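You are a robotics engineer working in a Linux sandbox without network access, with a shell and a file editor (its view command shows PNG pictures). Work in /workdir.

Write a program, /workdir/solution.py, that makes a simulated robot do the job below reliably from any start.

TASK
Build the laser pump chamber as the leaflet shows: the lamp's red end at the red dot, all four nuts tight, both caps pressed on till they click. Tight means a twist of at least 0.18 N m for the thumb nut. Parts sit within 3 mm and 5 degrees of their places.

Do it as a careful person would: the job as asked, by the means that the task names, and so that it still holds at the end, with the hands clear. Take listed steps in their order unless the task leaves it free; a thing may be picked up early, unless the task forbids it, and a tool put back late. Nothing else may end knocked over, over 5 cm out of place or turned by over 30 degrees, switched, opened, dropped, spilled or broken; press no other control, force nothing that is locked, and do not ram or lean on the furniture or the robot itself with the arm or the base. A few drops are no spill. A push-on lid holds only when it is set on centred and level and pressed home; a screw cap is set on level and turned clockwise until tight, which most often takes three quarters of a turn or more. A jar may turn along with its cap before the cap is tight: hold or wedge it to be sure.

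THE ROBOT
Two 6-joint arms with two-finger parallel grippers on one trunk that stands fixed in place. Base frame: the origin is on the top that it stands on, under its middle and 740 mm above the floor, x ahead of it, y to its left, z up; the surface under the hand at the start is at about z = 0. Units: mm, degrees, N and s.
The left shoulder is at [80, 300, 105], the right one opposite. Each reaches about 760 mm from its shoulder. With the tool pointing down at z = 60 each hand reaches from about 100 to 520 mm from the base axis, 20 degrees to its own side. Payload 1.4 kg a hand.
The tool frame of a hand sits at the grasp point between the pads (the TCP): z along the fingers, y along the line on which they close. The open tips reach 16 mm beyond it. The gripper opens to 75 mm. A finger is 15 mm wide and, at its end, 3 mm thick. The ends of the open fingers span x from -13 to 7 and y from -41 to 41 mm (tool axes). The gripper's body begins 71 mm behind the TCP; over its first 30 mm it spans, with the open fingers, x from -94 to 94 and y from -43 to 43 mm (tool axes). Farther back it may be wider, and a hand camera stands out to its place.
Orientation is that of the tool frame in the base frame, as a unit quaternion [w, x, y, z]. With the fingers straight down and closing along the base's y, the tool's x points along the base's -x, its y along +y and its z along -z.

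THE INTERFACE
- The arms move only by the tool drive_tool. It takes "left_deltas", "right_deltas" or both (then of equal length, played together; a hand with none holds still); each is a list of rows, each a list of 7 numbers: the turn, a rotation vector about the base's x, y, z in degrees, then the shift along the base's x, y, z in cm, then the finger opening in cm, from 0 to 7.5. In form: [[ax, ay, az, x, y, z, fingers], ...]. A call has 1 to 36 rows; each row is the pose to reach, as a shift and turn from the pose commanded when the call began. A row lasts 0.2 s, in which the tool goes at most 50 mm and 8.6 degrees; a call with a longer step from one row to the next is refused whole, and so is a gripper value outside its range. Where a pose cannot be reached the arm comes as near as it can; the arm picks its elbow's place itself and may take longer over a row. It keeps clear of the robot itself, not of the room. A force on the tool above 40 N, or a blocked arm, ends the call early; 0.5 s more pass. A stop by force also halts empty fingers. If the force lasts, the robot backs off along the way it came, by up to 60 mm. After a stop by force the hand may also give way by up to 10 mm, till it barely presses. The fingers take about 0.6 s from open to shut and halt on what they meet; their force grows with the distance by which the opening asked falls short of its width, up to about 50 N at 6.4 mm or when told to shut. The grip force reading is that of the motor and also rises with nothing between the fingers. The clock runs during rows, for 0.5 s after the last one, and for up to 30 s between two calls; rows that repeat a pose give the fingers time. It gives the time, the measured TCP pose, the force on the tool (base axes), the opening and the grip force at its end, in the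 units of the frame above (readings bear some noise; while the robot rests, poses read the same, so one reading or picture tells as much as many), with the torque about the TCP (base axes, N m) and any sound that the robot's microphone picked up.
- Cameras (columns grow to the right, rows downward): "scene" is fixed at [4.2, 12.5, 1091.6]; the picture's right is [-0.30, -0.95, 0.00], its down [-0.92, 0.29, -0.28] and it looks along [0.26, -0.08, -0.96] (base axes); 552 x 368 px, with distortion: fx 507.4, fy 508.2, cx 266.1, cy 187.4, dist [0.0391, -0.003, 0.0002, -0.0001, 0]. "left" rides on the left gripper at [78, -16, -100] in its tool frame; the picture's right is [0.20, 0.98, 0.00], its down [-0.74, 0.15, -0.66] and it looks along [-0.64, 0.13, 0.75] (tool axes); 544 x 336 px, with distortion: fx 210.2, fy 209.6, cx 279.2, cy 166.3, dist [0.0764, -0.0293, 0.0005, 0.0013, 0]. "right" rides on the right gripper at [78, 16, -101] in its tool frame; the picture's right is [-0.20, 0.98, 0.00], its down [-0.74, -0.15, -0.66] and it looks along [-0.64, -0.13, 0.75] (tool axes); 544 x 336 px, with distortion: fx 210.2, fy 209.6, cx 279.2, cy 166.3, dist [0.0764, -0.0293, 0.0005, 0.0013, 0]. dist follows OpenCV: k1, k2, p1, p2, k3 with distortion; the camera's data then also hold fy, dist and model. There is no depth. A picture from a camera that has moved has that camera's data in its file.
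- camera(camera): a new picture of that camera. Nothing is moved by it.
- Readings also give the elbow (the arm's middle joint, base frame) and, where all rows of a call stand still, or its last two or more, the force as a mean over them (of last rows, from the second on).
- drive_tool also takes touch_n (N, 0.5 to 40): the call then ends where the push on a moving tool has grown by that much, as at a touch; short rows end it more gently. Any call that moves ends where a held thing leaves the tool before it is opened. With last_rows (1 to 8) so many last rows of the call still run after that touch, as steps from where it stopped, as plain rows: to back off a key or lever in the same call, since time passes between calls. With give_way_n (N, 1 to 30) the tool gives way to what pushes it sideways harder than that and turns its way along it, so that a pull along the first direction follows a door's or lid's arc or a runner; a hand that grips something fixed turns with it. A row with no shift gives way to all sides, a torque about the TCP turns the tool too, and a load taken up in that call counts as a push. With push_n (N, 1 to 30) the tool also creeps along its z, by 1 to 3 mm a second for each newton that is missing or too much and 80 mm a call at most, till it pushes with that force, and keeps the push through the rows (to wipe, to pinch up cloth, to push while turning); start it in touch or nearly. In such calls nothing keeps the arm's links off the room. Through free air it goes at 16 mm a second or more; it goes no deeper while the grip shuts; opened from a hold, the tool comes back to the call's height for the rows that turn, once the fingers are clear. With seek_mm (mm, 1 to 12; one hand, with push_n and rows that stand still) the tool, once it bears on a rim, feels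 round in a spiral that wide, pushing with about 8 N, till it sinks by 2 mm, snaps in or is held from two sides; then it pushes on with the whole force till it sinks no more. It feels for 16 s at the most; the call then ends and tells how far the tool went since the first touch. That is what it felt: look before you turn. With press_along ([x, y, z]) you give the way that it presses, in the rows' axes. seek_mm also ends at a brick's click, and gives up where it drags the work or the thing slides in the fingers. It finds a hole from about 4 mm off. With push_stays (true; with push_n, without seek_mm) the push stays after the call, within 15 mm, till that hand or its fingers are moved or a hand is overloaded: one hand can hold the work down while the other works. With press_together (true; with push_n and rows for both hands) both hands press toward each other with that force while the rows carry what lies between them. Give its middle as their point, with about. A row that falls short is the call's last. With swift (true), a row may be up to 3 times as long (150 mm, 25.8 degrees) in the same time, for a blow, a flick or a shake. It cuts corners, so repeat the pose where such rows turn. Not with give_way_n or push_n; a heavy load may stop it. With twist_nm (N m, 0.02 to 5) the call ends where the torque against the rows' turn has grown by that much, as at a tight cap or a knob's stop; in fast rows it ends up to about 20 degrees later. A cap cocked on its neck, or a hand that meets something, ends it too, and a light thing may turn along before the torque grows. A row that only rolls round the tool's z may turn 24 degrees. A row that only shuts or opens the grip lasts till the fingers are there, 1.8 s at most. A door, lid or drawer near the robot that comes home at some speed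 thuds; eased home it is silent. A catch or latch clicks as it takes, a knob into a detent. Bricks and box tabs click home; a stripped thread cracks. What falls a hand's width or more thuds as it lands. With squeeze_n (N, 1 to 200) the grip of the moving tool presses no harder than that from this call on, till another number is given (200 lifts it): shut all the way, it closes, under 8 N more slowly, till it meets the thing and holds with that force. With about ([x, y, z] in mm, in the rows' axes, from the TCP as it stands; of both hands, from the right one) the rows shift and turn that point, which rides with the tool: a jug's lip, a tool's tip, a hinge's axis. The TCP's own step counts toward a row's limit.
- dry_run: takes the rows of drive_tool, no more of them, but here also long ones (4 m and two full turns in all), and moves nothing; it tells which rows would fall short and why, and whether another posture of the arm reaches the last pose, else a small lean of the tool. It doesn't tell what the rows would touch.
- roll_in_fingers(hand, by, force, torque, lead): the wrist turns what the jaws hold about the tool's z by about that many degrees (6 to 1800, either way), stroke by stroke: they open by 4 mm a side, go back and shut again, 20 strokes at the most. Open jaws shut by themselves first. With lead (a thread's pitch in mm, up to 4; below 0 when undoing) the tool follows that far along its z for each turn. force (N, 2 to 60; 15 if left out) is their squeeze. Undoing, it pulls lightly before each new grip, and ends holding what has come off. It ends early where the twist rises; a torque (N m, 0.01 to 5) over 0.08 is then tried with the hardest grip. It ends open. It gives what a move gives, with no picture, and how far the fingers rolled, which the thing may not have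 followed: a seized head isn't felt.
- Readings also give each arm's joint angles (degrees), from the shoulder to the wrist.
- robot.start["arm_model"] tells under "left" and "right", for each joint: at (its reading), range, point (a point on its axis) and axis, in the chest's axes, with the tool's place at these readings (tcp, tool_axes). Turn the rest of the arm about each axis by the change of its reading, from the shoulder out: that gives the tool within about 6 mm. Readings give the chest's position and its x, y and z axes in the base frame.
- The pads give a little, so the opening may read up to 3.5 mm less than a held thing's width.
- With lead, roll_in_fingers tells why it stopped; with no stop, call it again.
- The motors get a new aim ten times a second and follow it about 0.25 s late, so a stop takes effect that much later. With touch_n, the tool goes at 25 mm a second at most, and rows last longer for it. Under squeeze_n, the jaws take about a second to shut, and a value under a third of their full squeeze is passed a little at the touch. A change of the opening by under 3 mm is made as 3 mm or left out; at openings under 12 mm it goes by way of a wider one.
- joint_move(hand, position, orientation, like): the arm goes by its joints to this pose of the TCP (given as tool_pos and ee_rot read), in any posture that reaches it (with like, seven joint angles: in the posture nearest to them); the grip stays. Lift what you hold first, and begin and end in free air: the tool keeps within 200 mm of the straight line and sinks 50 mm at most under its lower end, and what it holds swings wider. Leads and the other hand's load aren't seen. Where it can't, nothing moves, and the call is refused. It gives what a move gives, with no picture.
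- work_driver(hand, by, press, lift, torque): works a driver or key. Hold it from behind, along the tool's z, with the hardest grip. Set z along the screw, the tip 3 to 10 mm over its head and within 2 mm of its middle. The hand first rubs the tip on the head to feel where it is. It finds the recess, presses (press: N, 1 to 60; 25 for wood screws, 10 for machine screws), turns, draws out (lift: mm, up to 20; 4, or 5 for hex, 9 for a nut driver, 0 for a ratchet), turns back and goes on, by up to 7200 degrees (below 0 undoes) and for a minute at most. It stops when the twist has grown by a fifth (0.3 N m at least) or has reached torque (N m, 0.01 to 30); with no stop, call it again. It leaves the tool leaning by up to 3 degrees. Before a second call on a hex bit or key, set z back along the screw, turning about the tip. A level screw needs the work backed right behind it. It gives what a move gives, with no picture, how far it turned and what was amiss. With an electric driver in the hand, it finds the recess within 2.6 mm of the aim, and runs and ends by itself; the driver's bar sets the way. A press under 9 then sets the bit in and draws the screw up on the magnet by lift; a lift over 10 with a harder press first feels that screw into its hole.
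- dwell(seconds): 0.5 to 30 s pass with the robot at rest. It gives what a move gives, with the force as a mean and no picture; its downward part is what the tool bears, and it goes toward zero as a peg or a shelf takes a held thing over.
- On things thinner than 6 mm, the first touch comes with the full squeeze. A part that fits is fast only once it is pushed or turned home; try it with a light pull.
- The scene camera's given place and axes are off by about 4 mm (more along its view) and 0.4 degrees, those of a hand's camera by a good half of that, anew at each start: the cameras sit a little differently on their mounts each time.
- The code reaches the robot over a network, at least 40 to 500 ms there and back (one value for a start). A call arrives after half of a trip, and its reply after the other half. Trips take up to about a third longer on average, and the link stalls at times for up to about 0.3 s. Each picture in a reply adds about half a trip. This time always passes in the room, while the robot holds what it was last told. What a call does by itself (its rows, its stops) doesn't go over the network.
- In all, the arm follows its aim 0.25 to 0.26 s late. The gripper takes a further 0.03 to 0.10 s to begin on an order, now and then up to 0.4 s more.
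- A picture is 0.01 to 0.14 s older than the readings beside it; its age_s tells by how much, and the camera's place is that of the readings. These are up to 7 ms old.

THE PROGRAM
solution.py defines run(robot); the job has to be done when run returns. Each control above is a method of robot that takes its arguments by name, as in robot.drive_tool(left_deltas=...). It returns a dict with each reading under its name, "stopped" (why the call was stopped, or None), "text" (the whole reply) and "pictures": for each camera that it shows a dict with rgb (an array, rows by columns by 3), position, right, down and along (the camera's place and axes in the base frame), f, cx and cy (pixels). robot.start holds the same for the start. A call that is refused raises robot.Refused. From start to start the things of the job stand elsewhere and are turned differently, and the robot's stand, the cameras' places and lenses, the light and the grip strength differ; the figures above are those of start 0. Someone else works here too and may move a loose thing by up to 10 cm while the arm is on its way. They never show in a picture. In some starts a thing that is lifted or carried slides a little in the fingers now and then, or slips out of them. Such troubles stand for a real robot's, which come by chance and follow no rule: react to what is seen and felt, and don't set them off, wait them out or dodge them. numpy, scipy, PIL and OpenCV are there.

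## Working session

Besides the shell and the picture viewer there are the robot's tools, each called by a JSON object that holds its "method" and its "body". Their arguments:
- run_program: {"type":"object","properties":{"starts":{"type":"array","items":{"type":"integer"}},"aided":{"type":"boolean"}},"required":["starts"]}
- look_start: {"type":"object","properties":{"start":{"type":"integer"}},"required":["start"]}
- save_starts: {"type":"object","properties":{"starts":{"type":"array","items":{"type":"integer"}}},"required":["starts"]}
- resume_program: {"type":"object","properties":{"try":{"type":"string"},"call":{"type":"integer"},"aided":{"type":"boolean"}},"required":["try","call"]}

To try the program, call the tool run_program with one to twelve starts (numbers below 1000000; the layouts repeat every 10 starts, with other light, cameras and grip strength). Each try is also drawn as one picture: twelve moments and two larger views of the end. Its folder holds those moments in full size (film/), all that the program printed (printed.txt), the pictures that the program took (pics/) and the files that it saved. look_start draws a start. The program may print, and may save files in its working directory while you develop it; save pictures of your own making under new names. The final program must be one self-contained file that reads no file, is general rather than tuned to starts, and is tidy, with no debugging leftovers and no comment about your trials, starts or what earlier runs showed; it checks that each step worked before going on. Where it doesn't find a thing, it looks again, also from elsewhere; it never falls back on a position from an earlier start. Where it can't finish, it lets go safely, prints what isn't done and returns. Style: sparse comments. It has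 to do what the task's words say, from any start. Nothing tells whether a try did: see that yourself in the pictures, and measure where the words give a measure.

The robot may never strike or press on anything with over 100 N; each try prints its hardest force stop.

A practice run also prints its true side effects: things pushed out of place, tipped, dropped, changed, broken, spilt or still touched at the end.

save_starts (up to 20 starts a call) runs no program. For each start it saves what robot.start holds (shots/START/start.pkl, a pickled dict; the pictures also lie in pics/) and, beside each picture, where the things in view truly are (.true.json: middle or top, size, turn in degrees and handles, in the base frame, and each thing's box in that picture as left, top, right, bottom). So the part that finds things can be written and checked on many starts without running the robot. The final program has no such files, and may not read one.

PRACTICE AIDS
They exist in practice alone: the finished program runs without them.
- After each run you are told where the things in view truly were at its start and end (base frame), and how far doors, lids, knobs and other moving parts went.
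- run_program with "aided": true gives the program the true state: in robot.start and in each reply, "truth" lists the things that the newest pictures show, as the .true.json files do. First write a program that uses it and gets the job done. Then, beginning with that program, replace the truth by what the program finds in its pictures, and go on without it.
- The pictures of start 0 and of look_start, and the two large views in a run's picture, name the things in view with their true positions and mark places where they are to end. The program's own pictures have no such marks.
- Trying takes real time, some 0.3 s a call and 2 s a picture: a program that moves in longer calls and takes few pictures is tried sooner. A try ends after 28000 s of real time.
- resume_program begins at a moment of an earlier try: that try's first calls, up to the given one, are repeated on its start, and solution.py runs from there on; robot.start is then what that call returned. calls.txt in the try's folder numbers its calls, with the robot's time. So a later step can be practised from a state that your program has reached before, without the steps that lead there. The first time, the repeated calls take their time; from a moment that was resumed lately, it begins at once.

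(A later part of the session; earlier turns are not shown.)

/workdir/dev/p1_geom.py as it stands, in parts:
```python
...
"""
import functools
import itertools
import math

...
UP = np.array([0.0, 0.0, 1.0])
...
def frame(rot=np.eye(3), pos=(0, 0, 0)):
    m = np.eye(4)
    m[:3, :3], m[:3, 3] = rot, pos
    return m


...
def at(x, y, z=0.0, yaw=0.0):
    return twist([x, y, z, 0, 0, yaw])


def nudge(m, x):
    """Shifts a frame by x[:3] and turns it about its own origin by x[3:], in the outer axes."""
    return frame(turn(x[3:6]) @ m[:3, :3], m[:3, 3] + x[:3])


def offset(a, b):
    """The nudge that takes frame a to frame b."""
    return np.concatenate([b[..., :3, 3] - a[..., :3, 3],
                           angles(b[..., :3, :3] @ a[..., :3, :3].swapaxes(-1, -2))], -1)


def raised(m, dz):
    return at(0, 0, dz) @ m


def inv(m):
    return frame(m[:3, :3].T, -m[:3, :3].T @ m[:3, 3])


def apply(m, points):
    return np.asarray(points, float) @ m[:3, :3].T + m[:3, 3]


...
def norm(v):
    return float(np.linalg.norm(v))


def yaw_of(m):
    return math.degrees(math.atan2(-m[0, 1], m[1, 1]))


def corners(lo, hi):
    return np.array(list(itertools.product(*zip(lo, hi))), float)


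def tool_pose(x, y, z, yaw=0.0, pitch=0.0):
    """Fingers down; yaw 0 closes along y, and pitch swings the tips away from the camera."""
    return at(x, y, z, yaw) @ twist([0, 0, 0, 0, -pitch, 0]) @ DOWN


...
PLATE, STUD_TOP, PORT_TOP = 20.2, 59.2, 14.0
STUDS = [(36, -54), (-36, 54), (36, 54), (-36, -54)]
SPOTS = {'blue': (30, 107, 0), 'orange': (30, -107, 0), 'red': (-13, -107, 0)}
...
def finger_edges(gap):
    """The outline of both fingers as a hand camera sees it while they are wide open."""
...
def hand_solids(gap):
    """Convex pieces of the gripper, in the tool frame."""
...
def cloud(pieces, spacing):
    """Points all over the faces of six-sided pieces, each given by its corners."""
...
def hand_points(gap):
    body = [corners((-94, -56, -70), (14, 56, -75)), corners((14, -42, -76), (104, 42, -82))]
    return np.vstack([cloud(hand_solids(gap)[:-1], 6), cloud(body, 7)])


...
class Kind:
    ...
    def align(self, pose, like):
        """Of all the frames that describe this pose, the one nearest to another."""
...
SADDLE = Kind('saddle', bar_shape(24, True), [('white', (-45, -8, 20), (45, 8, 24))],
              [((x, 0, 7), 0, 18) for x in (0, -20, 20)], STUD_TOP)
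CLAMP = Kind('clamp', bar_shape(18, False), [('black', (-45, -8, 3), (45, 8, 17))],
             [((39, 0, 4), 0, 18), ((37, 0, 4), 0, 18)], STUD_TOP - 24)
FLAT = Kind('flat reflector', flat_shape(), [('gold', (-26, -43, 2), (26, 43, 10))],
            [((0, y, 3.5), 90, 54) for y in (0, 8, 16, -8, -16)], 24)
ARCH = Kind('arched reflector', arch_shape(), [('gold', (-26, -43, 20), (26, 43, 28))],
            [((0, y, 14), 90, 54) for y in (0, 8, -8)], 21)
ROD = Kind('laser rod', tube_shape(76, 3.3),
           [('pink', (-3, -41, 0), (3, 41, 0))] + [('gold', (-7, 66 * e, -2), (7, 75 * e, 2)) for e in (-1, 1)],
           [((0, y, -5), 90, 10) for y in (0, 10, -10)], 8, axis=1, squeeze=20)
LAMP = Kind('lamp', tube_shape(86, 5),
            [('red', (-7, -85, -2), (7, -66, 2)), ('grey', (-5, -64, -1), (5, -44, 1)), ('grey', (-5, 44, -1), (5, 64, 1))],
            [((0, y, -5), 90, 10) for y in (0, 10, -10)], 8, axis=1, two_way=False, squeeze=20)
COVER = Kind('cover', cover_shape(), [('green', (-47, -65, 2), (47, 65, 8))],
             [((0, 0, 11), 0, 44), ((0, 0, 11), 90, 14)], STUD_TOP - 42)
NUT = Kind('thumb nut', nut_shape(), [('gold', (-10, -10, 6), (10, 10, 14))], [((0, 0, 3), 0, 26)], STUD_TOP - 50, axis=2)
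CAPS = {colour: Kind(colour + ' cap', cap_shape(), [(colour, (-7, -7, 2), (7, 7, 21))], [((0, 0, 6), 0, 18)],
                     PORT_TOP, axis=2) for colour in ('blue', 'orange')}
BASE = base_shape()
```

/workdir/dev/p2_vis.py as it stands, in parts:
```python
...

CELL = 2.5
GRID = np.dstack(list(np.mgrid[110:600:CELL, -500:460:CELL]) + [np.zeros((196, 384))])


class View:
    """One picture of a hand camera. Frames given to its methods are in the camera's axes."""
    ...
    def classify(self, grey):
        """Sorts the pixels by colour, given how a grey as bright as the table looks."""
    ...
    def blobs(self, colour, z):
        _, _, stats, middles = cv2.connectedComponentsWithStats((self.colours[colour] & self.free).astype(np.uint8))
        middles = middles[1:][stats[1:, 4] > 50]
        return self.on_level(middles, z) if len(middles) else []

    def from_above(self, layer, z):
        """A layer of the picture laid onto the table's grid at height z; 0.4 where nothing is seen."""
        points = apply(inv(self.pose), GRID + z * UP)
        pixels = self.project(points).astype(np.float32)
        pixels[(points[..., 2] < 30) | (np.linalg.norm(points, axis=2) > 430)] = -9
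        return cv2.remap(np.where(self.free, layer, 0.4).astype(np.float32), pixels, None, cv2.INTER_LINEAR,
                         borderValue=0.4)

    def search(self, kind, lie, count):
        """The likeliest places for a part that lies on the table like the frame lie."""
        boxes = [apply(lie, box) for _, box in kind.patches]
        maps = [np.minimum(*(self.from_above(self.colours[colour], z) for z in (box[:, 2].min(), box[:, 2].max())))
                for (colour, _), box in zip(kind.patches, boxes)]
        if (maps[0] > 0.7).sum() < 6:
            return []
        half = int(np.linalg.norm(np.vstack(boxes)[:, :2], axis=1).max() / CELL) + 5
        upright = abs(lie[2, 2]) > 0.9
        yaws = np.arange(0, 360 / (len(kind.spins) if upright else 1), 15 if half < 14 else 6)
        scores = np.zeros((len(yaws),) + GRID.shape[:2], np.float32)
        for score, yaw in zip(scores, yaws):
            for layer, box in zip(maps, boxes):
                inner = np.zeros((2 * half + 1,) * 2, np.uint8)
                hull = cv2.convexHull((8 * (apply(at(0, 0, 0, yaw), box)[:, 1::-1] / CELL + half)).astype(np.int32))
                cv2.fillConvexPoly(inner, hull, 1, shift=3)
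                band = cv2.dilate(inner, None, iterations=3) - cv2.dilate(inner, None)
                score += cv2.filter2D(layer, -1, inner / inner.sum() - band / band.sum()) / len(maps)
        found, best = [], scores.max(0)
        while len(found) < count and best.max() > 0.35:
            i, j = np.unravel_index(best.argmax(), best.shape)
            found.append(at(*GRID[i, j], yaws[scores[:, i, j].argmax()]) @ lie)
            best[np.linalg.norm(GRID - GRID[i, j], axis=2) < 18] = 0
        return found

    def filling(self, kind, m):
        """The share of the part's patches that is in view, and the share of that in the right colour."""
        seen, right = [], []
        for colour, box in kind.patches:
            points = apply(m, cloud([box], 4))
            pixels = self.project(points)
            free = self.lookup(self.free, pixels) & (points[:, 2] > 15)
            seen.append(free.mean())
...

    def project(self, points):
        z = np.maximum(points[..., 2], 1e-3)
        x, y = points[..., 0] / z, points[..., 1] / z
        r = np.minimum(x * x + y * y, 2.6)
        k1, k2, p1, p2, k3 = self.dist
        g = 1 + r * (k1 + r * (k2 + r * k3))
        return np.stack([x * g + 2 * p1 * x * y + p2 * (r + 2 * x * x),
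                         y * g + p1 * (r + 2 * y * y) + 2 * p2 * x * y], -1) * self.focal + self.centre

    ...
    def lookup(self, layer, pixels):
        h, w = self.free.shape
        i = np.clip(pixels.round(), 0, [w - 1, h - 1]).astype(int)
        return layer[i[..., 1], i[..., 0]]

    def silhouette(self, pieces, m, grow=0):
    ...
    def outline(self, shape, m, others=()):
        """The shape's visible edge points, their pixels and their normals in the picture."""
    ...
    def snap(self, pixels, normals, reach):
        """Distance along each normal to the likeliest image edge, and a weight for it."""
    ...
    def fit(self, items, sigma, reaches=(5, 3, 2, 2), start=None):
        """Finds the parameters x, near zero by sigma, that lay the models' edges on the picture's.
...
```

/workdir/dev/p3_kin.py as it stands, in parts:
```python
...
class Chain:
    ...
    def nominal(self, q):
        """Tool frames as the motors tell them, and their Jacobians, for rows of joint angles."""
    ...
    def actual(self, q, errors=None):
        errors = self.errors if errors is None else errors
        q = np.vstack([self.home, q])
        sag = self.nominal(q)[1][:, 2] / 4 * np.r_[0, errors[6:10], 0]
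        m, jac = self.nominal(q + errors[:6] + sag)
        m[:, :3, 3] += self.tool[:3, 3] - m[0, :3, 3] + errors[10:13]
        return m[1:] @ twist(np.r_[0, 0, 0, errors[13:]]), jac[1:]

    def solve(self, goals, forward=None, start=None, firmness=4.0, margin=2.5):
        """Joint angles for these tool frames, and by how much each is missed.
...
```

```bash
cd /workdir && python3 - <<'E'
s=open('/workdir/dev/p2_vis.py').read()
a=s.index('    def from_above');b=s.index('    def project')
s=s[:a]+'''    def from_above(self, layer, z):
        """A layer of the picture laid onto the table's grid at height z; 0.4 where nothing is seen."""
        points = apply(inv(self.pose), GRID + z * UP).astype(np.float32)
        pixels = self.project(points).astype(np.float32)
        pixels[(points[..., 2] < 30) | ((points * points).sum(2) > 430 ** 2)] = -9
        return cv2.remap(np.where(self.free, layer, 0.4).astype(np.float32), pixels, None, cv2.INTER_LINEAR,
                         borderValue=0.4)

    def search(self, kind, lie, count):
        """The likeliest places for a part that lies on the table like the frame lie."""
        if (self.colours[kind.patches[0][0]] & self.free).sum() < 40:
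            return []
        boxes = [apply(lie, box) for _, box in kind.patches]
        maps = [np.minimum(*(self.from_above(self.colours[colour], z) for z in (box[:, 2].min(), box[:, 2].max())))
                for (colour, _), box in zip(kind.patches, boxes)]
        cells = np.argwhere(cv2.blur(maps[0], (2, 2)) > 0.7)
        if len(cells) < 4:
            return []
        half = int(np.linalg.norm(np.vstack(boxes)[:, :2], axis=1).max() / CELL) + 5
        window = tuple(slice(max(lo - 2 * half, 0), hi + 2 * half) for lo, hi in zip(cells.min(0), cells.max(0)))
        grid = GRID[window]
        yaws = np.arange(0, 360 / (len(kind.spins) if abs(lie[2, 2]) > 0.9 else 1), 15 if half < 13 else 6)
        scores = np.zeros((len(yaws),) + grid.shape[:2], np.float32)
        for score, yaw in zip(scores, yaws):
            for layer, box in zip(maps, boxes):
                inner = np.zeros((2 * half + 1,) * 2, np.uint8)
                hull = cv2.convexHull((8 * (apply(at(0, 0, 0, yaw), box)[:, 1::-1] / CELL + half)).astype(np.int32))
                cv2.fillConvexPoly(inner, hull, 1, shift=3)
                band = cv2.dilate(inner, None, iterations=3) - cv2.dilate(inner, None)
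                score += cv2.filter2D(layer[window], -1, inner / inner.sum() - band / band.sum()) / len(maps)
        found, best = [], scores.max(0)
        while len(found) < count and best.max() > 0.35:
            i, j = np.unravel_index(best.argmax(), best.shape)
            found.append(at(*grid[i, j], yaws[scores[:, i, j].argmax()]) @ lie)
            best[np.linalg.norm(grid - grid[i, j], axis=2) < 18] = 0
        return found

    def filling(self, kind, m):
        """The share of the part's patches that is in view, and the share of that in the right colour."""
        seen, right = [], []
        for colour, box in kind.patches:
            points = apply(m, cloud([box], 4))
            pixels = self.project(points)
            free = self.lookup(self.free, pixels) & (points[:, 2] > 15)
            seen.append(free.mean())
            right.append((self.lookup(self.colours[colour], pixels) & free).mean())
        return min(seen[0], np.mean(seen)), min(right[0] / (seen[0] + 1e-6), sum(right) / (sum(seen) + 1e-6))

    def hide(self, shape, m):
        self.free &= ~self.silhouette([points for _, points in shape.solids], m, 2)

'''+s[b:]
s=s.replace('''CELL = 2.5
GRID = np.dstack(list(np.mgrid[110:600:CELL, -500:460:CELL]) + [np.zeros((196, 384))])
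''','''CELL = 3
GRID = np.mgrid[110:600:CELL, -500:460:CELL, 0:1].transpose(3, 1, 2, 0)[0].astype(float)
''')
s=s.replace('''(body)''','')
open('/workdir/dev/p2_vis.py','w').write(s)
s=open('/workdir/dev/p1_geom.py').read()
s=s.replace("corners((-94, -56, -70), (14, 56, -75)), corners((14, -42, -76), (104, 42, -82))","corners((-94, -56, -67), (14, 56, -70)), corners((14, -42, -72), (104, 42, -75))")
s=s.replace('''def raised(m, dz):
    return at(0, 0, dz) @ m
''','''def raised(m, dz):
    return at(0, 0, dz) @ m


def tilt(m):
    return math.degrees(math.acos(np.clip(m[2, 2], -1, 1)))
''')
s=s.replace("import itertools\n","import copy\nimport itertools\n").replace("import functools\nimport copy","import copy\nimport functools")
open('/workdir/dev/p1_geom.py','w').write(s)
E
cat > dev/p4_arm.py <<'E'


# ---------------------------------------------------------------- arms

class Retry(Exception):
    """A step went wrong in a way that another go may mend."""


class Arm(Chain):
    """Moves one hand. Poses are where the tool truly is, as far as that has been learnt."""

    def __init__(self, robot, side):
        super().__init__(robot.start, side)
        self.robot, self.side = robot, side
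        self.sign = 1 if side == 'left' else -1
        self.q = self.home.copy()
        self.opening = 75.0
        self.kind = self.held = self.grey = None
        self.take(robot.start)
        picture = robot.start['pictures'][side]
        axes = Rotation.from_matrix(np.array([picture['right'], picture['down'], picture['along']]).T)
        self.mount = inv(self.read) @ frame(axes.as_matrix(), picture['position'])

    def take(self, reply):
        w, x, y, z = reply[self.side + '_ee_rot']
        self.read = frame(Rotation.from_quat([x, y, z, w]).as_matrix(), reply[self.side + '_tool_pos'])
        rough = np.array(reply[self.side + '_joint angles'])[self.joints]
        motors = self.solve([self.read], self.nominal, rough, margin=-20)[0][0]
        self.q = np.clip(self.q, motors - self.PLAY, motors + self.PLAY)
        self.gap = reply[self.side + '_finger_gap']
        self.force = np.array(reply[self.side + '_contact_force'])
        self.stopped, self.text = reply['stopped'], reply['text']

    @property
    def pose(self):
        return self.actual([self.q])[0][0]

    def play(self, path, speed=30, hold=1, **options):
        """Drives through rows of joint angles at about speed mm a row."""
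        path = np.vstack([self.q, path])
        frames = self.nominal(path)[0]
        steps = offset(frames[:-1], frames[1:])
        cost = np.maximum(np.linalg.norm(steps[:, :3], axis=1) / speed, np.linalg.norm(steps[:, 3:], axis=1) / 6)
        done = np.r_[0, np.cumsum(cost + 1e-6)]
        n = math.ceil(done[-1] * 1.25)
        t = np.arange(1, n + 1) / n
        t = done[-1] * (t - 0.24 * np.sin(2 * math.pi * t) / (2 * math.pi))
        rows = np.array([np.interp(t, done, joint) for joint in path.T]).T
        for i in range(0, n, 30):
            piece = rows[i:i + 30]
            lead = self.PLAY * np.tanh(np.diff(np.vstack([self.q, piece]), axis=0) / 0.05)
            deltas = list(offset(self.read, self.nominal(piece + lead)[0]))
            self.send(deltas + deltas[-1:] * hold, **options)
            self.q = piece[-1] - 2 * lead[-1]
            self.take(self.reply)
            if self.stopped:
                break

    def send(self, deltas, **options):
        rows = [[*map(float, d[3:]), *map(float, d[:3] / 10), self.opening / 10] for d in deltas]
        self.reply = self.robot.drive_tool(**{self.side + '_deltas': rows}, **options)

    def line(self, goal, speed=20, **options):
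        """Goes straight to a pose; the tool leans if it has to."""
        start = self.pose
        step = offset(start, goal)
        n = 1 + int(norm(step) / 15)
        path = self.solve([nudge(start, step * (i + 1) / n) for i in range(n)], start=self.q, firmness=2, margin=1.5)[0]
        self.play(path, speed, **options)

    def settle(self, goal, within=0.5, tries=4):
        for _ in range(tries):
            miss = offset(self.pose, goal)
            if norm(miss[:2]) < within and abs(miss[2]) < 2 * within and norm(miss[3:]) < 1.2 * within:
                break
            self.line(goal)

    def grip(self, opening, **options):
        self.opening = float(min(opening, 75))
        self.send([np.zeros(6)] * 3, **options)
        self.take(self.reply)

    def look(self):
        view = View(self.robot.camera(camera=self.side)['pictures'][self.side])
        view.q, view.gap = self.q, self.gap
        if self.grey is not None:
            self.prepare(view)
        return view

    def prepare(self, view):
        view.pose = self.actual([view.q])[0][0] @ self.mount
        view.free &= ~view.silhouette(hand_solids(view.gap), inv(self.mount), 3)
        view.classify(self.grey)

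    def find_mount(self, views):
        """Fits the camera's place on the hand to the fingers, which stand out in the mean of the pictures."""
        view = copy.copy(views[0])
        view.image = np.mean([v.image for v in views], 0)
        fingers = finger_edges(75)
        starts = [(0, 0, 0)] + list(itertools.product((-2.5, 2.5), repeat=3))
        x, share = max((view.fit(lambda x: [(fingers, inv(nudge(self.mount, x)), True)], [2.5] * 3 + [0.15] * 3,
                                 (10, 6, 4, 3, 2, 2), [*s, 0, 0, 0]) for s in starts), key=lambda r: r[1])
        if share > 0.6:
            self.mount = nudge(self.mount, x)
E
cat > dev/p5_world.py <<'E'


# ---------------------------------------------------------------- the table

class Seat:
    """A place in the assembly, in the base's frame; found is where its part was last seen."""

    def __init__(self, kind, x, y, z, name=''):
        self.kind, self.local, self.found = kind, at(x, y, z), None
        self.name = f'{name} {kind.name}'.strip()


class Table:
    """Where the base, the loose parts and the obstacles are."""

    def __init__(self):
        self.base = None
        self.leaflet = 520.0
        self.sightings = []  # (quality, kind, pose)
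        self.rests = []
        self.random = np.random.default_rng(0)
        sides = (('right', -54), ('left', 54))
        self.seats = [Seat(SADDLE, 0, y, 0, side) for side, y in sides]
        self.seats += [Seat(FLAT, 0, 0, 0), Seat(ROD, 13, 0, 23.5), Seat(LAMP, -13, 0, 23.5), Seat(ARCH, 0, 0, 10)]
        self.seats += [Seat(CLAMP, 0, y, 24, side) for side, y in sides] + [Seat(COVER, 0, 0, 42)]
        self.seats += [Seat(NUT, x, y, 50, f"{'far' if x > 0 else 'near'} {'left' if y > 0 else 'right'}") for x, y in STUDS]
        self.seats += [Seat(kind, *SPOTS[colour]) for colour, kind in CAPS.items()]

    def assembly(self, base=None):
        base = self.base if base is None else base
        return [(BASE, base)] + [(s.kind.shape, base @ s.found) for s in self.seats if s.found is not None]

    def loose(self):
        """The best sightings that fit together, no more of a kind than are still to be built in."""
        chosen = []
        for _, kind, pose in sorted(self.sightings, key=lambda s: -s[0]):
            wanted = sum(s.kind is kind and s.found is None for s in self.seats)
            if sum(k is kind for k, _ in chosen) < wanted and not any(overlap(kind, pose, *c) for c in chosen):
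                chosen.append((kind, pose))
        return chosen

    def forget(self, kind, pose):
        self.sightings = [s for s in self.sightings if not overlap(kind, pose, *s[1:])]

    def find_base(self, arm, view):
        """Finds the base from scratch by its blue and its orange disc."""
        fits = []
        for blue, orange in itertools.product(view.blobs('blue', PLATE), view.blobs('orange', PLATE)):
            d = blue - orange
            if abs(norm(d) - 214) < 30 and d[1] > 0:
                guess = at(*(blue + orange) / 2, math.degrees(math.atan2(-d[0], d[1]))) @ at(-30, 0)
                x, share = self.best_fit(view, lambda x: [(BASE, inv(view.pose) @ nudge(guess, x), True)],
                                         np.array([6, 6, 6, 3.5, 3.5, 3]), 40, (12, 8, 5, 3, 2, 2))
                fits.append((share, nudge(guess, x)))
        share, seen = max(fits, key=lambda f: f[0], default=(0, None))
        if share > 0.5:
            if self.base is None:
                self.base = at(*seen[:2, 3], PLATE, yaw_of(seen))
            self.learn(arm, view, seen)
        return share > 0.5

    def best_fit(self, view, items, sigma, tries, reaches=(6, 4, 3, 2), enough=0.68):
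        best = (np.zeros(len(sigma)), 0.0)
        for i in range(tries):
            start = self.random.normal(size=len(sigma)) * sigma * 0.6 * (i > 0)
            best = max(best, view.fit(items, sigma, reaches, start), key=lambda r: r[1])
            if best[1] > enough:
                break
        return view.fit(items, sigma, (2,), best[0])

    def learn(self, arm, view, seen):
        in_tool = arm.mount @ inv(view.pose) @ seen
        self.base = arm.learn(view.q, in_tool, self.base, 30 if self.floating else 1e-3)
        tool = arm.actual([view.q])[0][0]
        view.pose = tool @ arm.mount
        return tool @ in_tool

    def sight_base(self, arm, view, slack=1.0, extra=()):
        """Improves the arm's model from the base, if that is in view. Returns the base as seen."""
        hiding = [(shape, inv(view.pose) @ m, False) for shape, m in extra]
        if arm.kind:
            hiding.append((arm.kind.shape, inv(arm.mount) @ arm.held, False))

        def items(x):
            return [(s, inv(view.pose) @ m, s is BASE) for s, m in self.assembly(nudge(self.base, x))] + hiding
        now = items(np.zeros(6))
        if len(view.outline(BASE, now[0][1], [o[:2] for o in now[1:]])[0]) < 70 or norm(now[0][1][:3, 3]) > 300:
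            return None
        x, share = self.best_fit(view, items, slack * np.array([2, 2, 2, 0.6, 0.6, 0.5]), 5, enough=0.6)
        note('base', share, x)
        return self.learn(arm, view, nudge(self.base, x)) if share > 0.45 else None

    def find_leaflet(self, views):
        feet = []
        for view in views:
            white = view.from_above(view.colours['grey'] | view.colours['white'], 0)
            rows = np.flatnonzero(((white > 0.7).sum(1) * CELL > 130) & (GRID[:, 0, 0] > self.base[0, 3] + 130))
            feet += list(GRID[rows[:1], 0, 0])
        if feet:
            self.leaflet = float(np.percentile(feet, 25))

    def scan(self, view, kinds=None):
        """Takes up the loose parts that a picture shows, and drops the sightings that it belies."""
        view = copy.copy(view)
        camera = inv(view.pose)
        view.free = view.free & ~view.silhouette([corners((self.leaflet, -330, 0), (800, 290, 0))], camera)
        for shape, m in self.assembly():
            view.hide(shape, camera @ m)
        found = []
        for kind in kinds or dict.fromkeys(s.kind for s in self.seats if s.found is None):
            for guess in view.search(kind, at(0, 0, 20 if kind.axis == 1 else 0), 6 if kind is NUT else 3):
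                x, share = view.fit(lambda x: [(kind.shape, camera @ nudge(guess, x), True)],
                                    [5, 5, 1.5, 0.3, 0.3, 6], (6, 4, 3, 2))
                pose = nudge(guess, x)
                quality = share * np.prod(view.filling(kind, camera @ pose))
                if quality > 0.27:
                    found.append((quality * min(1, 270 / norm(pose[:3, 3] - view.pose[:3, 3])), kind, pose))
        fresh = []
        for quality, kind, pose in sorted(found, key=lambda f: -f[0] * len(f[1].points) ** 0.15):
            if view.filling(kind, camera @ pose)[0] > 0.4:
                fresh.append((quality, kind, pose))
                view.hide(kind.shape, camera @ pose)
        for sighting in self.sightings:
            seen, right = view.filling(sighting[1], camera @ sighting[2])
            if seen < 0.6 or right > 0.3 or norm(sighting[2][:3, 3] - view.pose[:3, 3]) > 350:
                fresh.append(sighting)
        self.sightings = fresh

    def heights(self, without=None, floor=0.0):
        """A map of what stands on the table, in millimetre cells."""
        x, y = np.ogrid[0:800, -600:600]
        top = np.where((y > -330) & (y < 290), np.maximum(floor, 1.3 * (x - self.leaflet)), floor).astype(np.float32)
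        things = [(k.shape, m) for k, m in self.loose() if without is None or not overlap(k, m, *without)]
        for shape, m in self.assembly() + things:
            for _, points in shape.solids:
                points = apply(m, points)
                lo, hi = np.clip([points[:, :2].min(0), points[:, :2].max(0) + 2] + MAP_ORIGIN, 0, top.shape).astype(int)
                patch = np.zeros(hi - lo, np.float32)
                hull = cv2.convexHull((8 * (points[:, :2] + MAP_ORIGIN - lo)[:, ::-1]).astype(np.int32))
                if patch.size:
                    cv2.fillConvexPoly(patch, hull, points[:, 2].max(), shift=3)
                    np.maximum(top[lo[0]:hi[0], lo[1]:hi[1]], patch, out=top[lo[0]:hi[0], lo[1]:hi[1]])
        return top


MAP_ORIGIN = np.array([0, 600])


def overlap(kind_a, a, kind_b, b):
    def covers(kind, m, other):
        return (np.abs(apply(inv(m), other[:3, 3])[:2]) < np.abs(kind.points[:, :2]).max(0) + 4).all()
    return covers(kind_a, a, b) or covers(kind_b, b, a)


def widened(heights, by):
    return cv2.dilate(heights, cv2.getStructuringElement(cv2.MORPH_ELLIPSE, (2 * by + 1,) * 2))


def headroom(heights, poses, points):
    """How far the lowest of the points stands over the map, for each of the poses."""
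    world = points @ poses[:, :3, :3].transpose(0, 2, 1) + poses[:, None, :3, 3]
    cells = np.clip((world[..., :2] + MAP_ORIGIN).round(), 0, np.array(heights.shape) - 1).astype(int)
    return (world[..., 2] - heights[cells[..., 0], cells[..., 1]]).min(1)
E
cat > dev/p6_job.py <<'E'


# ---------------------------------------------------------------- the job

SURVEY = [(385, 280, 118, 0, 3), (225, 260, 140, 0, -3), (225, 130, 135, 0, 0), (335, 54, 115, 0, 3),
          (335, 40, 114, 40, 0), (345, 0, 115, -45, 12), (420, 60, 125, -20, 12), (430, 220, 130, 0, 15)]
PARK = (330, 340, 125, 0, 0)
LEANS = (0, 5, 10, 15, 20, 25, 30, -8, -16)


def station(arm, x, y, z, yaw, pitch):
    return tool_pose(x, arm.sign * y, z, arm.sign * yaw, pitch)


class Job:
    def __init__(self, robot):
        self.robot = robot
        self.table = Table()
        self.arms = [Arm(robot, 'right'), Arm(robot, 'left')]

    def survey(self):
        table = self.table
        seen = []
        for arm in self.arms:
            views = []
            for place in SURVEY:
                arm.line(station(arm, *place), 35)
                views.append(arm.look())
            arm.line(station(arm, *PARK), 35)
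            arm.find_mount(views)
            arm.grey = np.log(np.median(views[1].image) + 4)
            for view in views:
                arm.prepare(view)
            views = views[3:] + views[:3]
            table.floating = table.base is None
            if not any(table.find_base(arm, view) for view in views[:3]):
                raise Retry('the base was not found')
            for view in views[1:]:
                arm.prepare(view)
                table.sight_base(arm, view, 1.5)
            table.floating = False

            def colour(box, m):
                return np.log(4 + np.median(np.vstack(
                    [v.image[v.free & v.silhouette([box], inv(v.pose) @ m)] for v in views]), 0))
            plate = colour(corners((-25, -95, 0), (25, 95, 0)), table.base)
            arm.grey = plate - plate.mean() + colour(corners((150, -420, 0), (510, 370, 0)), np.eye(4)).mean()
            for view in views:
                arm.prepare(view)
            seen += views
        table.find_leaflet(seen)
        for view in seen:
            table.scan(view)
        note('world', table.base[:3, 3], table.leaflet, [(k.name, m[:3, 3].round().tolist(), round(yaw_of(m))) for k, m in table.loose()])

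    # ------------------------------------------------------------ moving about

    def travel(self, arm, goal, opening=None):
        """Goes to a pose by the lowest way that clears everything."""
        for other in self.arms:
            if other is not arm and other.sign * other.pose[1, 3] < 300:
                self.park(other)
        self.go(arm, goal, opening)

    def park(self, arm):
        self.go(arm, station(arm, *PARK))

    def go(self, arm, goal, opening=None):
        end = arm.solve([goal], firmness=1)[0][0]
        points = hand_points(round(max(arm.gap, opening or 0)))
        if arm.kind:
            points = np.vstack([points, apply(arm.held, arm.kind.points)])
        heights = widened(self.table.heights(floor=28), 11)
        step = offset(arm.pose, goal)
        qs = np.linspace(arm.q, end, 3 + int(norm(step[:3]) / 12 + np.abs(end - arm.q).max() / 5))
        ground = arm.actual(qs)[0]
        lifts = np.zeros(len(qs))
        apart = np.abs(np.subtract.outer(*[np.arange(len(qs))] * 2))
        for _ in range(5):
            path = arm.solve([raised(m, z) for m, z in zip(ground, lifts)], start=end, firmness=0.5)[0]
            short = 9 - headroom(heights, arm.actual(path)[0], points)
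            if short.max() < 1:
                break
            lifts = np.maximum(lifts, (lifts + short - 7 * np.maximum(apart - 2, 0)).max(1))
        rise = arm.solve([raised(ground[0], z) for z in np.linspace(0, lifts[0], 4)[1:]], start=arm.q, firmness=0.5)[0]
        fall = arm.solve([raised(ground[-1], z) for z in np.linspace(lifts[-1], 0, 4)[1:]], start=end, firmness=0.5)[0]
        arm.opening = float(opening or arm.opening)
        arm.play(np.vstack([rise, path, fall]), 32)
        if arm.stopped:
            raise Retry(f'the {arm.side} arm was stopped on its way: {arm.stopped}')

    # ------------------------------------------------------------ planning

    def costs(self, arm, tools, rise, gap, maps):
        """What speaks against each tool pose: joints near their limits, or little room for the hand."""
        cost = np.zeros(len(tools))
        for poses in (tools, raised(tools, rise)):
            q, miss = arm.solve(poses)
            margin = np.minimum(q - arm.low, arm.high - q).min(1)
            cost += np.where(miss > 0.2, np.inf, 0.5 * np.maximum(0, 7 - margin) + np.abs(q[:, 5]) / 150)
        for heights, price in zip(maps, (np.inf, 5, 2, 1)):
            open_ = np.flatnonzero(np.isfinite(cost))
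            cost[open_] += np.where(headroom(heights, tools[open_], hand_points(gap)) < 1.5, price, 0)
        return cost

    def plan(self, kind, pose, goal, entry):
        """The best way to take a part from pose to goal: (cost, arm, width, tool at pose, tool at goal)."""
        heights = self.table.heights((kind, pose))
        maps = [widened(heights, by) for by in (1, 2, 4, 7)]
        best = (np.inf,)
        for arm, (index, (point, yaw, width)) in itertools.product(self.arms, enumerate(kind.grips)):
            leans = [(lean, flip) for lean in LEANS for flip in ((0, 180) if len(kind.spins) == 1 or point[0] else (0,))]
            grasps = np.array([at(*point) @ tool_pose(0, 0, 5.5 * abs(math.sin(math.radians(lean))), yaw + flip, lean)
                               @ at(0, 0, -16) for lean, flip in leans])
            total = np.array([0.15 * abs(lean) + 0.3 * index for lean, _ in leans])
            choice = []
            for place, rise, gap in ((pose, 30, width + 16), (goal, entry + 7, width + 7)):
                tools = place @ np.array(kind.spins) @ grasps[:, None]
                cost = self.costs(arm, tools.reshape(-1, 4, 4), rise, gap, maps).reshape(len(grasps), -1)
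                total += cost.min(1) + abs(place[1, 3] - 300 * arm.sign) / 200
                choice.append(tools[np.arange(len(tools)), cost.argmin(1)])
            i = total.argmin()
            if total[i] < best[0]:
                best = (total[i], arm, width, choice[0][i], choice[1][i], leans[i], point)
        return best

    # ------------------------------------------------------------ picking and placing

    def refit(self, view, kind, pose, sigma, others=(), tries=4):
        """Fits a part near where it is thought to be. Returns its pose and how well the picture agrees."""
        camera = inv(view.pose)
        hiding = [(shape, camera @ m, False) for shape, m in others]
        x, share = self.table.best_fit(view, lambda x: [(kind.shape, camera @ nudge(pose, x), True)] + hiding,
                                       np.array(sigma, float), tries)
        seen, right = view.filling(kind, camera @ nudge(pose, x))
        note('refit', kind.name, share, seen, right, x)
        shot(view, [(kind.shape, camera @ nudge(pose, x), True)] + hiding)
        return nudge(pose, x), share if right > 0.4 or seen < 0.15 else 0

    def pick(self, arm, kind, pose, width, tool):
        table = self.table
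        grasp = inv(pose) @ tool
        self.travel(arm, raised(tool, 38), min(75, width + 30))
        view = arm.look()
        table.sight_base(arm, view)
        found, share = self.refit(view, kind, pose, [4, 4, 1.5, 0.4, 0.4, 3], table.assembly())
        if share < 0.4:
            table.forget(kind, pose)
            table.scan(view)
            raise Retry(f'the {kind.name} is not where it was')
        pose = kind.align(found, pose)
        arm.opening = float(width + 16)
        arm.line(raised(pose @ grasp, 24))
        arm.line(raised(pose @ grasp, 1), touch_n=12)
        note('down', offset(arm.pose, pose @ grasp), arm.stopped, arm.force)
        view = arm.look()
        found, share = self.refit(view, kind, pose, [1.5, 1.5, 1, 0.3, 0.3, 1], table.assembly())
        if share < 0.35:
            table.forget(kind, pose)
            raise Retry(f'the {kind.name} is not between the fingers')
        pose = kind.align(found, pose)
        arm.settle(pose @ grasp, 0.8, 2)
        note('settled', offset(arm.pose, pose @ grasp), arm.stopped, arm.force)
        arm.grip(0, squeeze_n=kind.squeeze)
        note('gripped', arm.gap, arm.reply[arm.side + '_grip_force'], arm.stopped, arm.force)
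        table.forget(kind, pose)
        arm.kind, arm.held = kind, inv(arm.pose) @ pose
        arm.held = nudge(arm.held, offset(arm.held, inv(grasp)) * [0, 1, 0, 1, 0, 1])
        arm.line(raised(arm.pose, 28))
        self.check_hold(arm, arm.look())

    def check_hold(self, arm, view):
        kind, camera = arm.kind, inv(arm.mount)
        x, share = self.table.best_fit(view, lambda x: [(kind.shape, camera @ nudge(arm.held, x), True)],
                                       np.array([1, 0.5, 0.7, 0.6, 1.5, 0.6]), 4)
        note('hold', kind.name, share, x, view.filling(kind, camera @ nudge(arm.held, x)), arm.gap)
        shot(view, [(kind.shape, camera @ nudge(arm.held, x), True)])
        arm.held = nudge(arm.held, x)

    def place(self, arm, seat, tool):
        table, kind = self.table, seat.kind
        local = kind.align(seat.local, inv(table.base) @ tool @ arm.held)
        base = table.base
        self.travel(arm, raised(base @ local @ inv(arm.held), kind.entry + 8))
        for height in (4, 2.5):
            view = arm.look()
            self.check_hold(arm, view)
            seen = table.sight_base(arm, view)
            base = base if seen is None else seen
            goal = base @ local @ inv(arm.held)
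            note('hover', offset(arm.pose, goal))
            arm.settle(raised(goal, kind.entry + height), 0.4)
            note('hover', offset(arm.pose, goal))
        for height in (kind.entry - 5, 0):
            arm.line(raised(goal, height), touch_n=12)
            note('lower', offset(arm.pose, goal), arm.stopped, arm.force)
        pose = arm.pose @ arm.held
        arm.grip(arm.gap + 9, squeeze_n=200)
        arm.kind = None
        note('open', offset(arm.pose, goal), arm.stopped, arm.force)
        arm.line(raised(arm.pose, kind.entry + 12))
        arm.grip(75)
        view = arm.look()
        seen = table.sight_base(arm, view, extra=[(kind.shape, pose)])
        base = base if seen is None else seen
        found, share = self.refit(view, kind, base @ local, [1.5, 1.5, 2, 1, 1, 1], table.assembly(base))
        seat.found = inv(base) @ found
        note('placed', seat.name, share, offset(local, seat.found))

    def install(self, seat):
        table = self.table
        for _ in range(3):
            try:
                plans = [(self.plan(kind, pose, table.base @ seat.local, kind.entry), pose)
                         for kind, pose in table.loose() if kind is seat.kind]
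                plan, pose = min(plans, key=lambda p: p[0][0])
                note('plan', seat.name, plan[0], *([plan[1].side, plan[5:], yaw_of(plan[3]), yaw_of(plan[4])] if len(plan) > 1 else []))
                _, arm, width, take, put = plan[:5]
                self.pick(arm, seat.kind, pose, width, take)
                self.place(arm, seat, put)
                return
            except Retry as trouble:
                print(f'{seat.name}: {trouble}')


def run(robot):
    job = Job(robot)
    job.survey()
    for seat in job.table.seats[:9]:
        job.install(seat)
    for arm in job.arms:
        job.park(arm)
E
cat > dev/devrun.py <<'E'
"""dev wrapper: loads the pieces, logs every call for offline replay"""
import sys,glob,pickle,time,os,traceback,numpy as np,cv2
sys.path.insert(0,'/workdir/dev');sys.path.insert(0,'/workdir')
G={'__name__':'job'};N=[0]
np.set_printoptions(suppress=True,linewidth=220,precision=2)
def fmt(a):
    if isinstance(a,(float,np.floating)):return f'{a:.2f}'
    if isinstance(a,np.ndarray):return '['+' '.join(f'{x:.1f}' for x in a.ravel())+']'
    if isinstance(a,tuple):return '('+' '.join(fmt(x) for x in a)+')'
    return str(a)
LOG=[]
def note(*a):LOG.append(f'#{N[0]} '+' '.join(fmt(x) for x in a))
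def draw(v,items,sc=2):
    im=cv2.resize(v.image.clip(0,255).astype(np.uint8),None,fx=sc,fy=sc,interpolation=cv2.INTER_CUBIC)
    for i,(sh,m,f) in enumerate(items):
        if f:
            p,px,n=v.outline(sh,m,[o[:2] for o in items[:i]+items[i+1:]])
            if len(p)==0:continue
            e,w=v.snap(px,n,2)
            for a,ee,ww in zip(px,e,w):
                c=(0,255,0) if ww>.4 and abs(ee)<.6 else (255,0,0) if ww>.4 else (0,120,255)
                cv2.circle(im,tuple(int(t) for t in ((a+.5)*sc-.5).round()),1,c,-1)
    return im[::-1,::-1,::-1]
SHOT=[None]
def shot(v,items):
    if SHOT[0]:cv2.imwrite(f'{SHOT[0]}/{N[0]:04d}_{len(LOG)}.jpg',draw(v,items))
G.update(note=note,shot=shot,print=lambda *a:(note('PRINT',*a),print(*a)))
def load(extra=None):
    for f in sorted(glob.glob('/workdir/dev/p[0-9]_*.py'))+([extra] if extra else []):exec(compile(open(f).read(),f,'exec'),G)
class Rec:
    def __init__(s,r):
        s.r=r;s.start=r.start;s.Refused=r.Refused;s.f=open('log.pkl','wb');pickle.dump(dict(r.start),s.f)
    def __getattr__(s,name):
        def call(**k):
            N[0]+=1
            try:o=getattr(s.r,name)(**k)
            except s.Refused as e:pickle.dump((name,k,str(e)),s.f);note('REFUSED',e);raise
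            pickle.dump((name,k,dict(o)),s.f);s.f.flush();return o
        return call
def read(d):
    f=open(d+'/log.pkl','rb');st=pickle.load(f);L=[]
    try:
        while 1:L.append(pickle.load(f))
    except EOFError:pass
    return st,L
class End(BaseException):pass
class Replay:
    class Refused(Exception):pass
    def __init__(s,d,upto=1e9):s.start,s.L=read(d);s.upto=upto
    def __getattr__(s,name):
        def call(**k):
            if N[0]>=min(len(s.L),s.upto) or s.L[N[0]][0]!=name:raise End()
            o=s.L[N[0]][2];N[0]+=1
            if isinstance(o,str):raise s.Refused(o)
            return o
        return call
def main(robot,extra=None):
    load(extra);t=time.process_time()
    try:G['run'](Rec(robot))
    except Exception:note(traceback.format_exc());print(traceback.format_exc()[-600:])
    finally:note('cpu',time.process_time()-t);open('notes.txt','w').write('\n'.join(LOG)+'\n')
if __name__=='__main__':
    load();os.system('rm -rf /tmp/shots;mkdir -p /tmp/shots');SHOT[0]='/tmp/shots'
    try:G['run'](Replay(sys.argv[1],int(sys.argv[2]) if len(sys.argv)>2 else 1e9))
    except End:pass
    finally:open('/tmp/notes.txt','w').write('\n'.join(LOG)+'\n')
E
cat > solution.py <<'E'
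import sys;sys.path.insert(0,'/workdir/dev')
import devrun
def run(robot):devrun.main(robot)
E
cat > /tmp/t11.py <<'E'
import sys;sys.path.insert(0,'/workdir/dev')
import devrun,pickle,time,numpy as np
devrun.load();G=devrun.G
st,log=pickle.load(open(f'runs/005_start{sys.argv[1]}/log.pkl','rb'))
class R:
    start=st;Refused=Exception
    seq={s:[[l for l in log if l[1]==s][i] for i in (0,1,2,3,4,6,7,9,16)] for s in ('left','right')};i={'left':-1,'right':-1}
    def drive_tool(s,**k):
        side=list(k)[0].split('_')[0];s.i[side]+=1
        r=np.array(k[side+'_deltas']);d=np.diff(np.vstack([r[0]*0,r]),axis=0);assert np.linalg.norm(d[:,3:6],axis=1).max()<5 and np.linalg.norm(d[:,:3],axis=1).max()<8.6
        return s.seq[side][s.i[side]][2]
    def camera(s,camera):return {'pictures':{camera:s.seq[camera][s.i[camera]][3]}}
t=time.time();job=G['Job'](R());job.survey();print(time.time()-t);print('\n'.join(devrun.LOG))
T={(t['name'],tuple(t['centre'][:2])) for l in log for t in l[3]['truth']};print(sorted(T))
T=job.table
for seat in T.seats:
    t=time.time()
    plans=[(job.plan(k,p,T.base@seat.local,k.entry),p) for k,p in T.loose() if k is seat.kind]
    if not plans:print(seat.name,'NONE');continue
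    plan,p=min(plans,key=lambda p:p[0][0])
    print(seat.name,p[:2,3].round(),round(plan[0],1),*([plan[1].side,plan[5:],round(G['yaw_of'](plan[3])),round(G['yaw_of'](plan[4]))] if len(plan)>1 else []),round(time.time()-t,1))
    T.forget(seat.kind,p);seat.found=seat.local
E
export OMP_NUM_THREADS=1; python3 /tmp/t11.py 0;python3 /tmp/t11.py 4 | tail -18
```

```text
11.22143816947937
#0 base 0.79 [0.1 -0.0 0.2 0.0 0.3 -0.3]
#0 base 0.84 [-2.5 0.2 -0.9 0.0 0.1 -0.1]
#0 base 0.80 [1.2 -1.1 -0.5 -0.1 0.3 -0.2]
#0 base 0.73 [-0.1 -1.3 0.6 -0.5 -0.0 0.2]
#0 base 0.58 [4.5 1.7 -1.8 0.4 -1.2 -0.0]
#0 base 0.61 [1.3 1.2 0.6 -0.5 0.5 0.2]
#0 world [337.5 1.0 20.2] 533.00 [('saddle', [204.0, -163.0, -1.0], 5), ('thumb nut', [489.0, -27.0, -0.0], 0), ('thumb nut', [455.0, 41.0, -0.0], 0), ('orange cap', [452.0, 134.0, -0.0], 0), ('blue cap', [456.0, 89.0, -2.0], 0), ('thumb nut', [367.0, -160.0, -1.0], 0), ('thumb nut', [422.0, -155.0, -0.0], 0), ('flat reflector', [450.0, 204.0, 2.0], 74), ('cover', [448.0, -285.0, -1.0], 177), ('saddle', [279.0, -216.0, -2.0], 5), ('clamp', [264.0, -351.0, -2.0], 2), ('clamp', [297.0, -282.0, -2.0], 10), ('laser rod', [341.0, 273.0, 20.0], 157), ('arched reflector', [453.0, 342.0, 1.0], 81), ('lamp', [292.0, 288.0, 19.0], -24)]
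[('arc lamp', (286.0, 289.0)), ('arched reflector', (441.0, 345.0)), ('blue port cap', (448.0, 90.0)), ('chamber cover', (449.0, -284.0)), ('flat reflector', (442.0, 209.0)), ('laser rod', (331.0, 272.0)), ('orange port cap', (443.0, 134.0)), ('pump chamber leaflet', (625.0, 9.0)), ('thumb nut', (365.0, -160.0)), ('thumb nut', (422.0, -155.0)), ('thumb nut', (451.0, 44.0)), ('thumb nut', (485.0, -23.0)), ('tube clamp', (265.0, -351.0)), ('tube clamp', (298.0, -282.0)), ('tube rest', (309.0, 281.0)), ('tube saddle', (202.0, -166.0)), ('tube saddle', (279.0, -215.0))]
right saddle [ 279. -216.] 2.4 right ((0, 0), (0, 0, 7)) 5 -1 0.7
left saddle [ 204. -163.] 5.2 left ((0, 0), (0, 0, 7)) 5 -1 0.3
flat reflector [450. 204.] 3.7 left ((0, 0), (0, -16, 3.5)) -16 -91 0.4
laser rod [341. 273.] 3.0 left ((0, 0), (0, 0, -5)) 67 -91 0.2
lamp [292. 288.] 3.3 left ((0, 180), (0, 0, -5)) -114 -91 0.2
arched reflector [453. 342.] 2.3 left ((0, 0), (0, 0, 14)) -9 -91 0.2
right clamp [ 297. -282.] 3.8 right ((0, 0), (39, 0, 4)) 10 -1 0.5
left clamp [ 264. -351.] 7.0 right ((-16, 0), (39, 0, 4)) 2 179 0.2
cover [ 448. -285.] 3.0 right ((5, 0), (0, 0, 11)) -3 -1 0.2
far right thumb nut [ 422. -155.] 2.7 right ((0, 0), (0, 0, 3)) 15 89 1.5
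near left thumb nut [455.  41.] 2.8 left ((0, 0), (0, 0, 3)) -60 -46 1.2
far left thumb nut [ 367. -160.] 4.9 right ((15, 0), (0, 0, 3)) 30 44 0.8
near right thumb nut [489. -27.] 5.2 right ((15, 0), (0, 0, 3)) 60 44 0.4
blue cap [456.  89.] 2.8 left ((0, 0), (0, 0, 6)) -30 29 0.4
orange cap [452. 134.] 4.4 left ((10, 0), (0, 0, 6)) -30 -61 0.4
#0 base 0.74 [-0.7 -0.3 -0.4 0.0 0.1 -0.0]
#0 world [333.2 -49.4 20.2] 536.00 [('saddle', [222.0, -204.0, 1.0], 168), ('orange cap', [438.0, 65.0, -1.0], 0), ('flat reflector', [451.0, 139.0, 1.0], 105), ('arched reflector', [451.0, 241.0, -0.0], 90), ('thumb nut', [447.0, 5.0, -1.0], 0), ('thumb nut', [489.0, -50.0, -1.0], 0), ('thumb nut', [491.0, -97.0, -0.0], 0), ('thumb nut', [464.0, -206.0, -0.0], 0), ('saddle', [351.0, -219.0, 1.0], 12), ('blue cap', [493.0, 15.0, -1.0], 0), ('clamp', [354.0, -286.0, -0.0], 151), ('lamp', [274.0, 253.0, 20.0], -25), ('cover', [463.0, -336.0, -1.0], -1), ('clamp', [341.0, -388.0, -0.0], 145), ('laser rod', [319.0, 239.0, 18.0], 155)]
[('arc lamp', (272.0, 253.0)), ('arched reflector', (450.0, 241.0)), ('blue port cap', (490.0, 15.0)), ('chamber cover', (463.0, -335.0)), ('flat reflector', (450.0, 139.0)), ('laser rod', (315.0, 233.0)), ('orange port cap', (436.0, 65.0)), ('pump chamber leaflet', (632.0, -50.0)), ('thumb nut', (447.0, 7.0)), ('thumb nut', (465.0, -206.0)), ('thumb nut', (490.0, -48.0)), ('thumb nut', (493.0, -95.0)), ('tube clamp', (339.0, -387.0)), ('tube clamp', (353.0, -285.0)), ('tube rest', (294.0, 242.0)), ('tube saddle', (221.0, -204.0)), ('tube saddle', (351.0, -218.0))]
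right saddle [ 351. -219.] 1.9 right ((0, 0), (0, 0, 7)) 12 0 0.7
left saddle [ 222. -204.] 4.7 right ((10, 0), (0, 0, 7)) -12 0 0.3
flat reflector [451. 139.] 4.7 left ((0, 0), (0, -16, 3.5)) 15 -90 0.4
laser rod [319. 239.] 4.3 left ((5, 0), (0, 0, -5)) 65 -90 0.2
lamp [274. 253.] 3.8 left ((0, 180), (0, 0, -5)) -115 -90 0.2
arched reflector [451. 241.] 3.4 left ((5, 0), (0, 0, 14)) 0 -90 0.3
right clamp [ 354. -286.] 4.2 right ((0, 0), (39, 0, 4)) -29 0 0.4
left clamp [ 341. -388.] 7.0 right ((20, 180), (39, 0, 4)) -35 0 0.2
cover [ 463. -336.] 2.8 right ((5, 0), (0, 0, 11)) -1 0 0.2
far right thumb nut [ 464. -206.] 2.3 right ((5, 0), (0, 0, 3)) 15 30 1.3
near left thumb nut [491. -97.] 4.4 right ((10, 0), (0, 0, 3)) 45 60 1.2
far left thumb nut [447.   5.] 4.6 left ((10, 0), (0, 0, 3)) -30 -45 0.7
near right thumb nut [489. -50.] 4.9 right ((15, 0), (0, 0, 3)) 60 45 0.4
blue cap [493.  15.] 5.4 left ((15, 0), (0, 0, 6)) -30 0 0.4
orange cap [438.  65.] 7.3 right ((-16, 0), (0, 0, 6)) -75 -45 0.3
```

{"method": "run_program", "body": {"starts": [18], "aided": true}}

```text
start 18: the program ran to its end; ended at 113 s after 65 calls; force stops 0; side effects: none; picture: runs/006_start18/film.png
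truly, at the start (base frame, mm): tube saddle middle [206.0, -105.0, 12.0], turned -109.0 degrees; tube clamp middle [349.0, -267.0, 9.0], turned -113.0 degrees; tube saddle middle [235.0, -182.0, 12.0], turned -101.0 degrees; tube clamp middle [335.0, -345.0, 9.0], turned -122.0 degrees; flat reflector middle [449.0, 198.0, 7.0], turned 28.0 degrees; arched reflector middle [461.0, 327.0, 15.0], turned 5.0 degrees; laser rod middle [339.0, 270.0, 20.0], turned -104.0 degrees; arc lamp middle [292.0, 281.0, 20.0], turned -104.0 degrees; chamber cover middle [471.0, -267.0, 13.0], turned -90.0 degrees; thumb nut middle [496.0, 6.0, 8.0], turned -105.0 degrees; thumb nut middle [437.0, -11.0, 8.0], turned -92.0 degrees; thumb nut middle [468.0, -58.0, 8.0], turned -82.0 degrees; thumb nut middle [353.0, -170.0, 8.0], turned -58.0 degrees; blue port cap middle [434.0, 41.0, 11.0], turned -105.0 degrees; orange port cap middle [442.0, 112.0, 11.0], turned -99.0 degrees; tube rest middle [316.0, 275.0, 10.0], turned -104.0 degrees
truly, at the end (base frame, mm): tube saddle middle [332.0, -54.0, 32.0], turned -90.0 degrees; tube clamp middle [349.0, -267.0, 9.0], turned -113.0 degrees; tube saddle middle [235.0, -182.0, 12.0], turned -101.0 degrees; tube clamp middle [335.0, -345.0, 9.0], turned -122.0 degrees; flat reflector middle [449.0, 198.0, 7.0], turned 28.0 degrees; arched reflector middle [461.0, 327.0, 15.0], turned 5.0 degrees; laser rod middle [339.0, 270.0, 20.0], turned -104.0 degrees; arc lamp middle [292.0, 281.0, 20.0], turned -104.0 degrees; chamber cover middle [471.0, -267.0, 13.0], turned -90.0 degrees; thumb nut middle [496.0, 6.0, 8.0], turned -105.0 degrees; thumb nut middle [437.0, -11.0, 8.0], turned -92.0 degrees; thumb nut middle [468.0, -58.0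, 8.0], turned -82.0 degrees; thumb nut middle [353.0, -170.0, 8.0], turned -58.0 degrees; blue port cap middle [434.0, 41.0, 11.0], turned -105.0 degrees; orange port cap middle [442.0, 112.0, 11.0], turned -99.0 degrees; tube rest middle [316.0, 275.0, 10.0], turned -104.0 degrees
right saddle: the saddle is not between the fingers
Traceback (most recent call last):
  File "/workdir/dev/devrun.py", line 59, in main
    try:G['run'](Rec(robot))
        ~~~~~~~~^^^^^^^^^^^^
  File "/workdir/dev/p6_job.py", line 230, in run
    job.install(seat)
    ~~~~~~~~~~~^^^^^^
  File "/workdir/dev/p6_job.py", line 216, in install
    plan, pose = min(plans, key=lambda p: p[0][0])
                 ~~~^^^^^^^^^^^^^^^^^^^^^^^^^^^^^^
ValueError: min() iterable argument is empty
```

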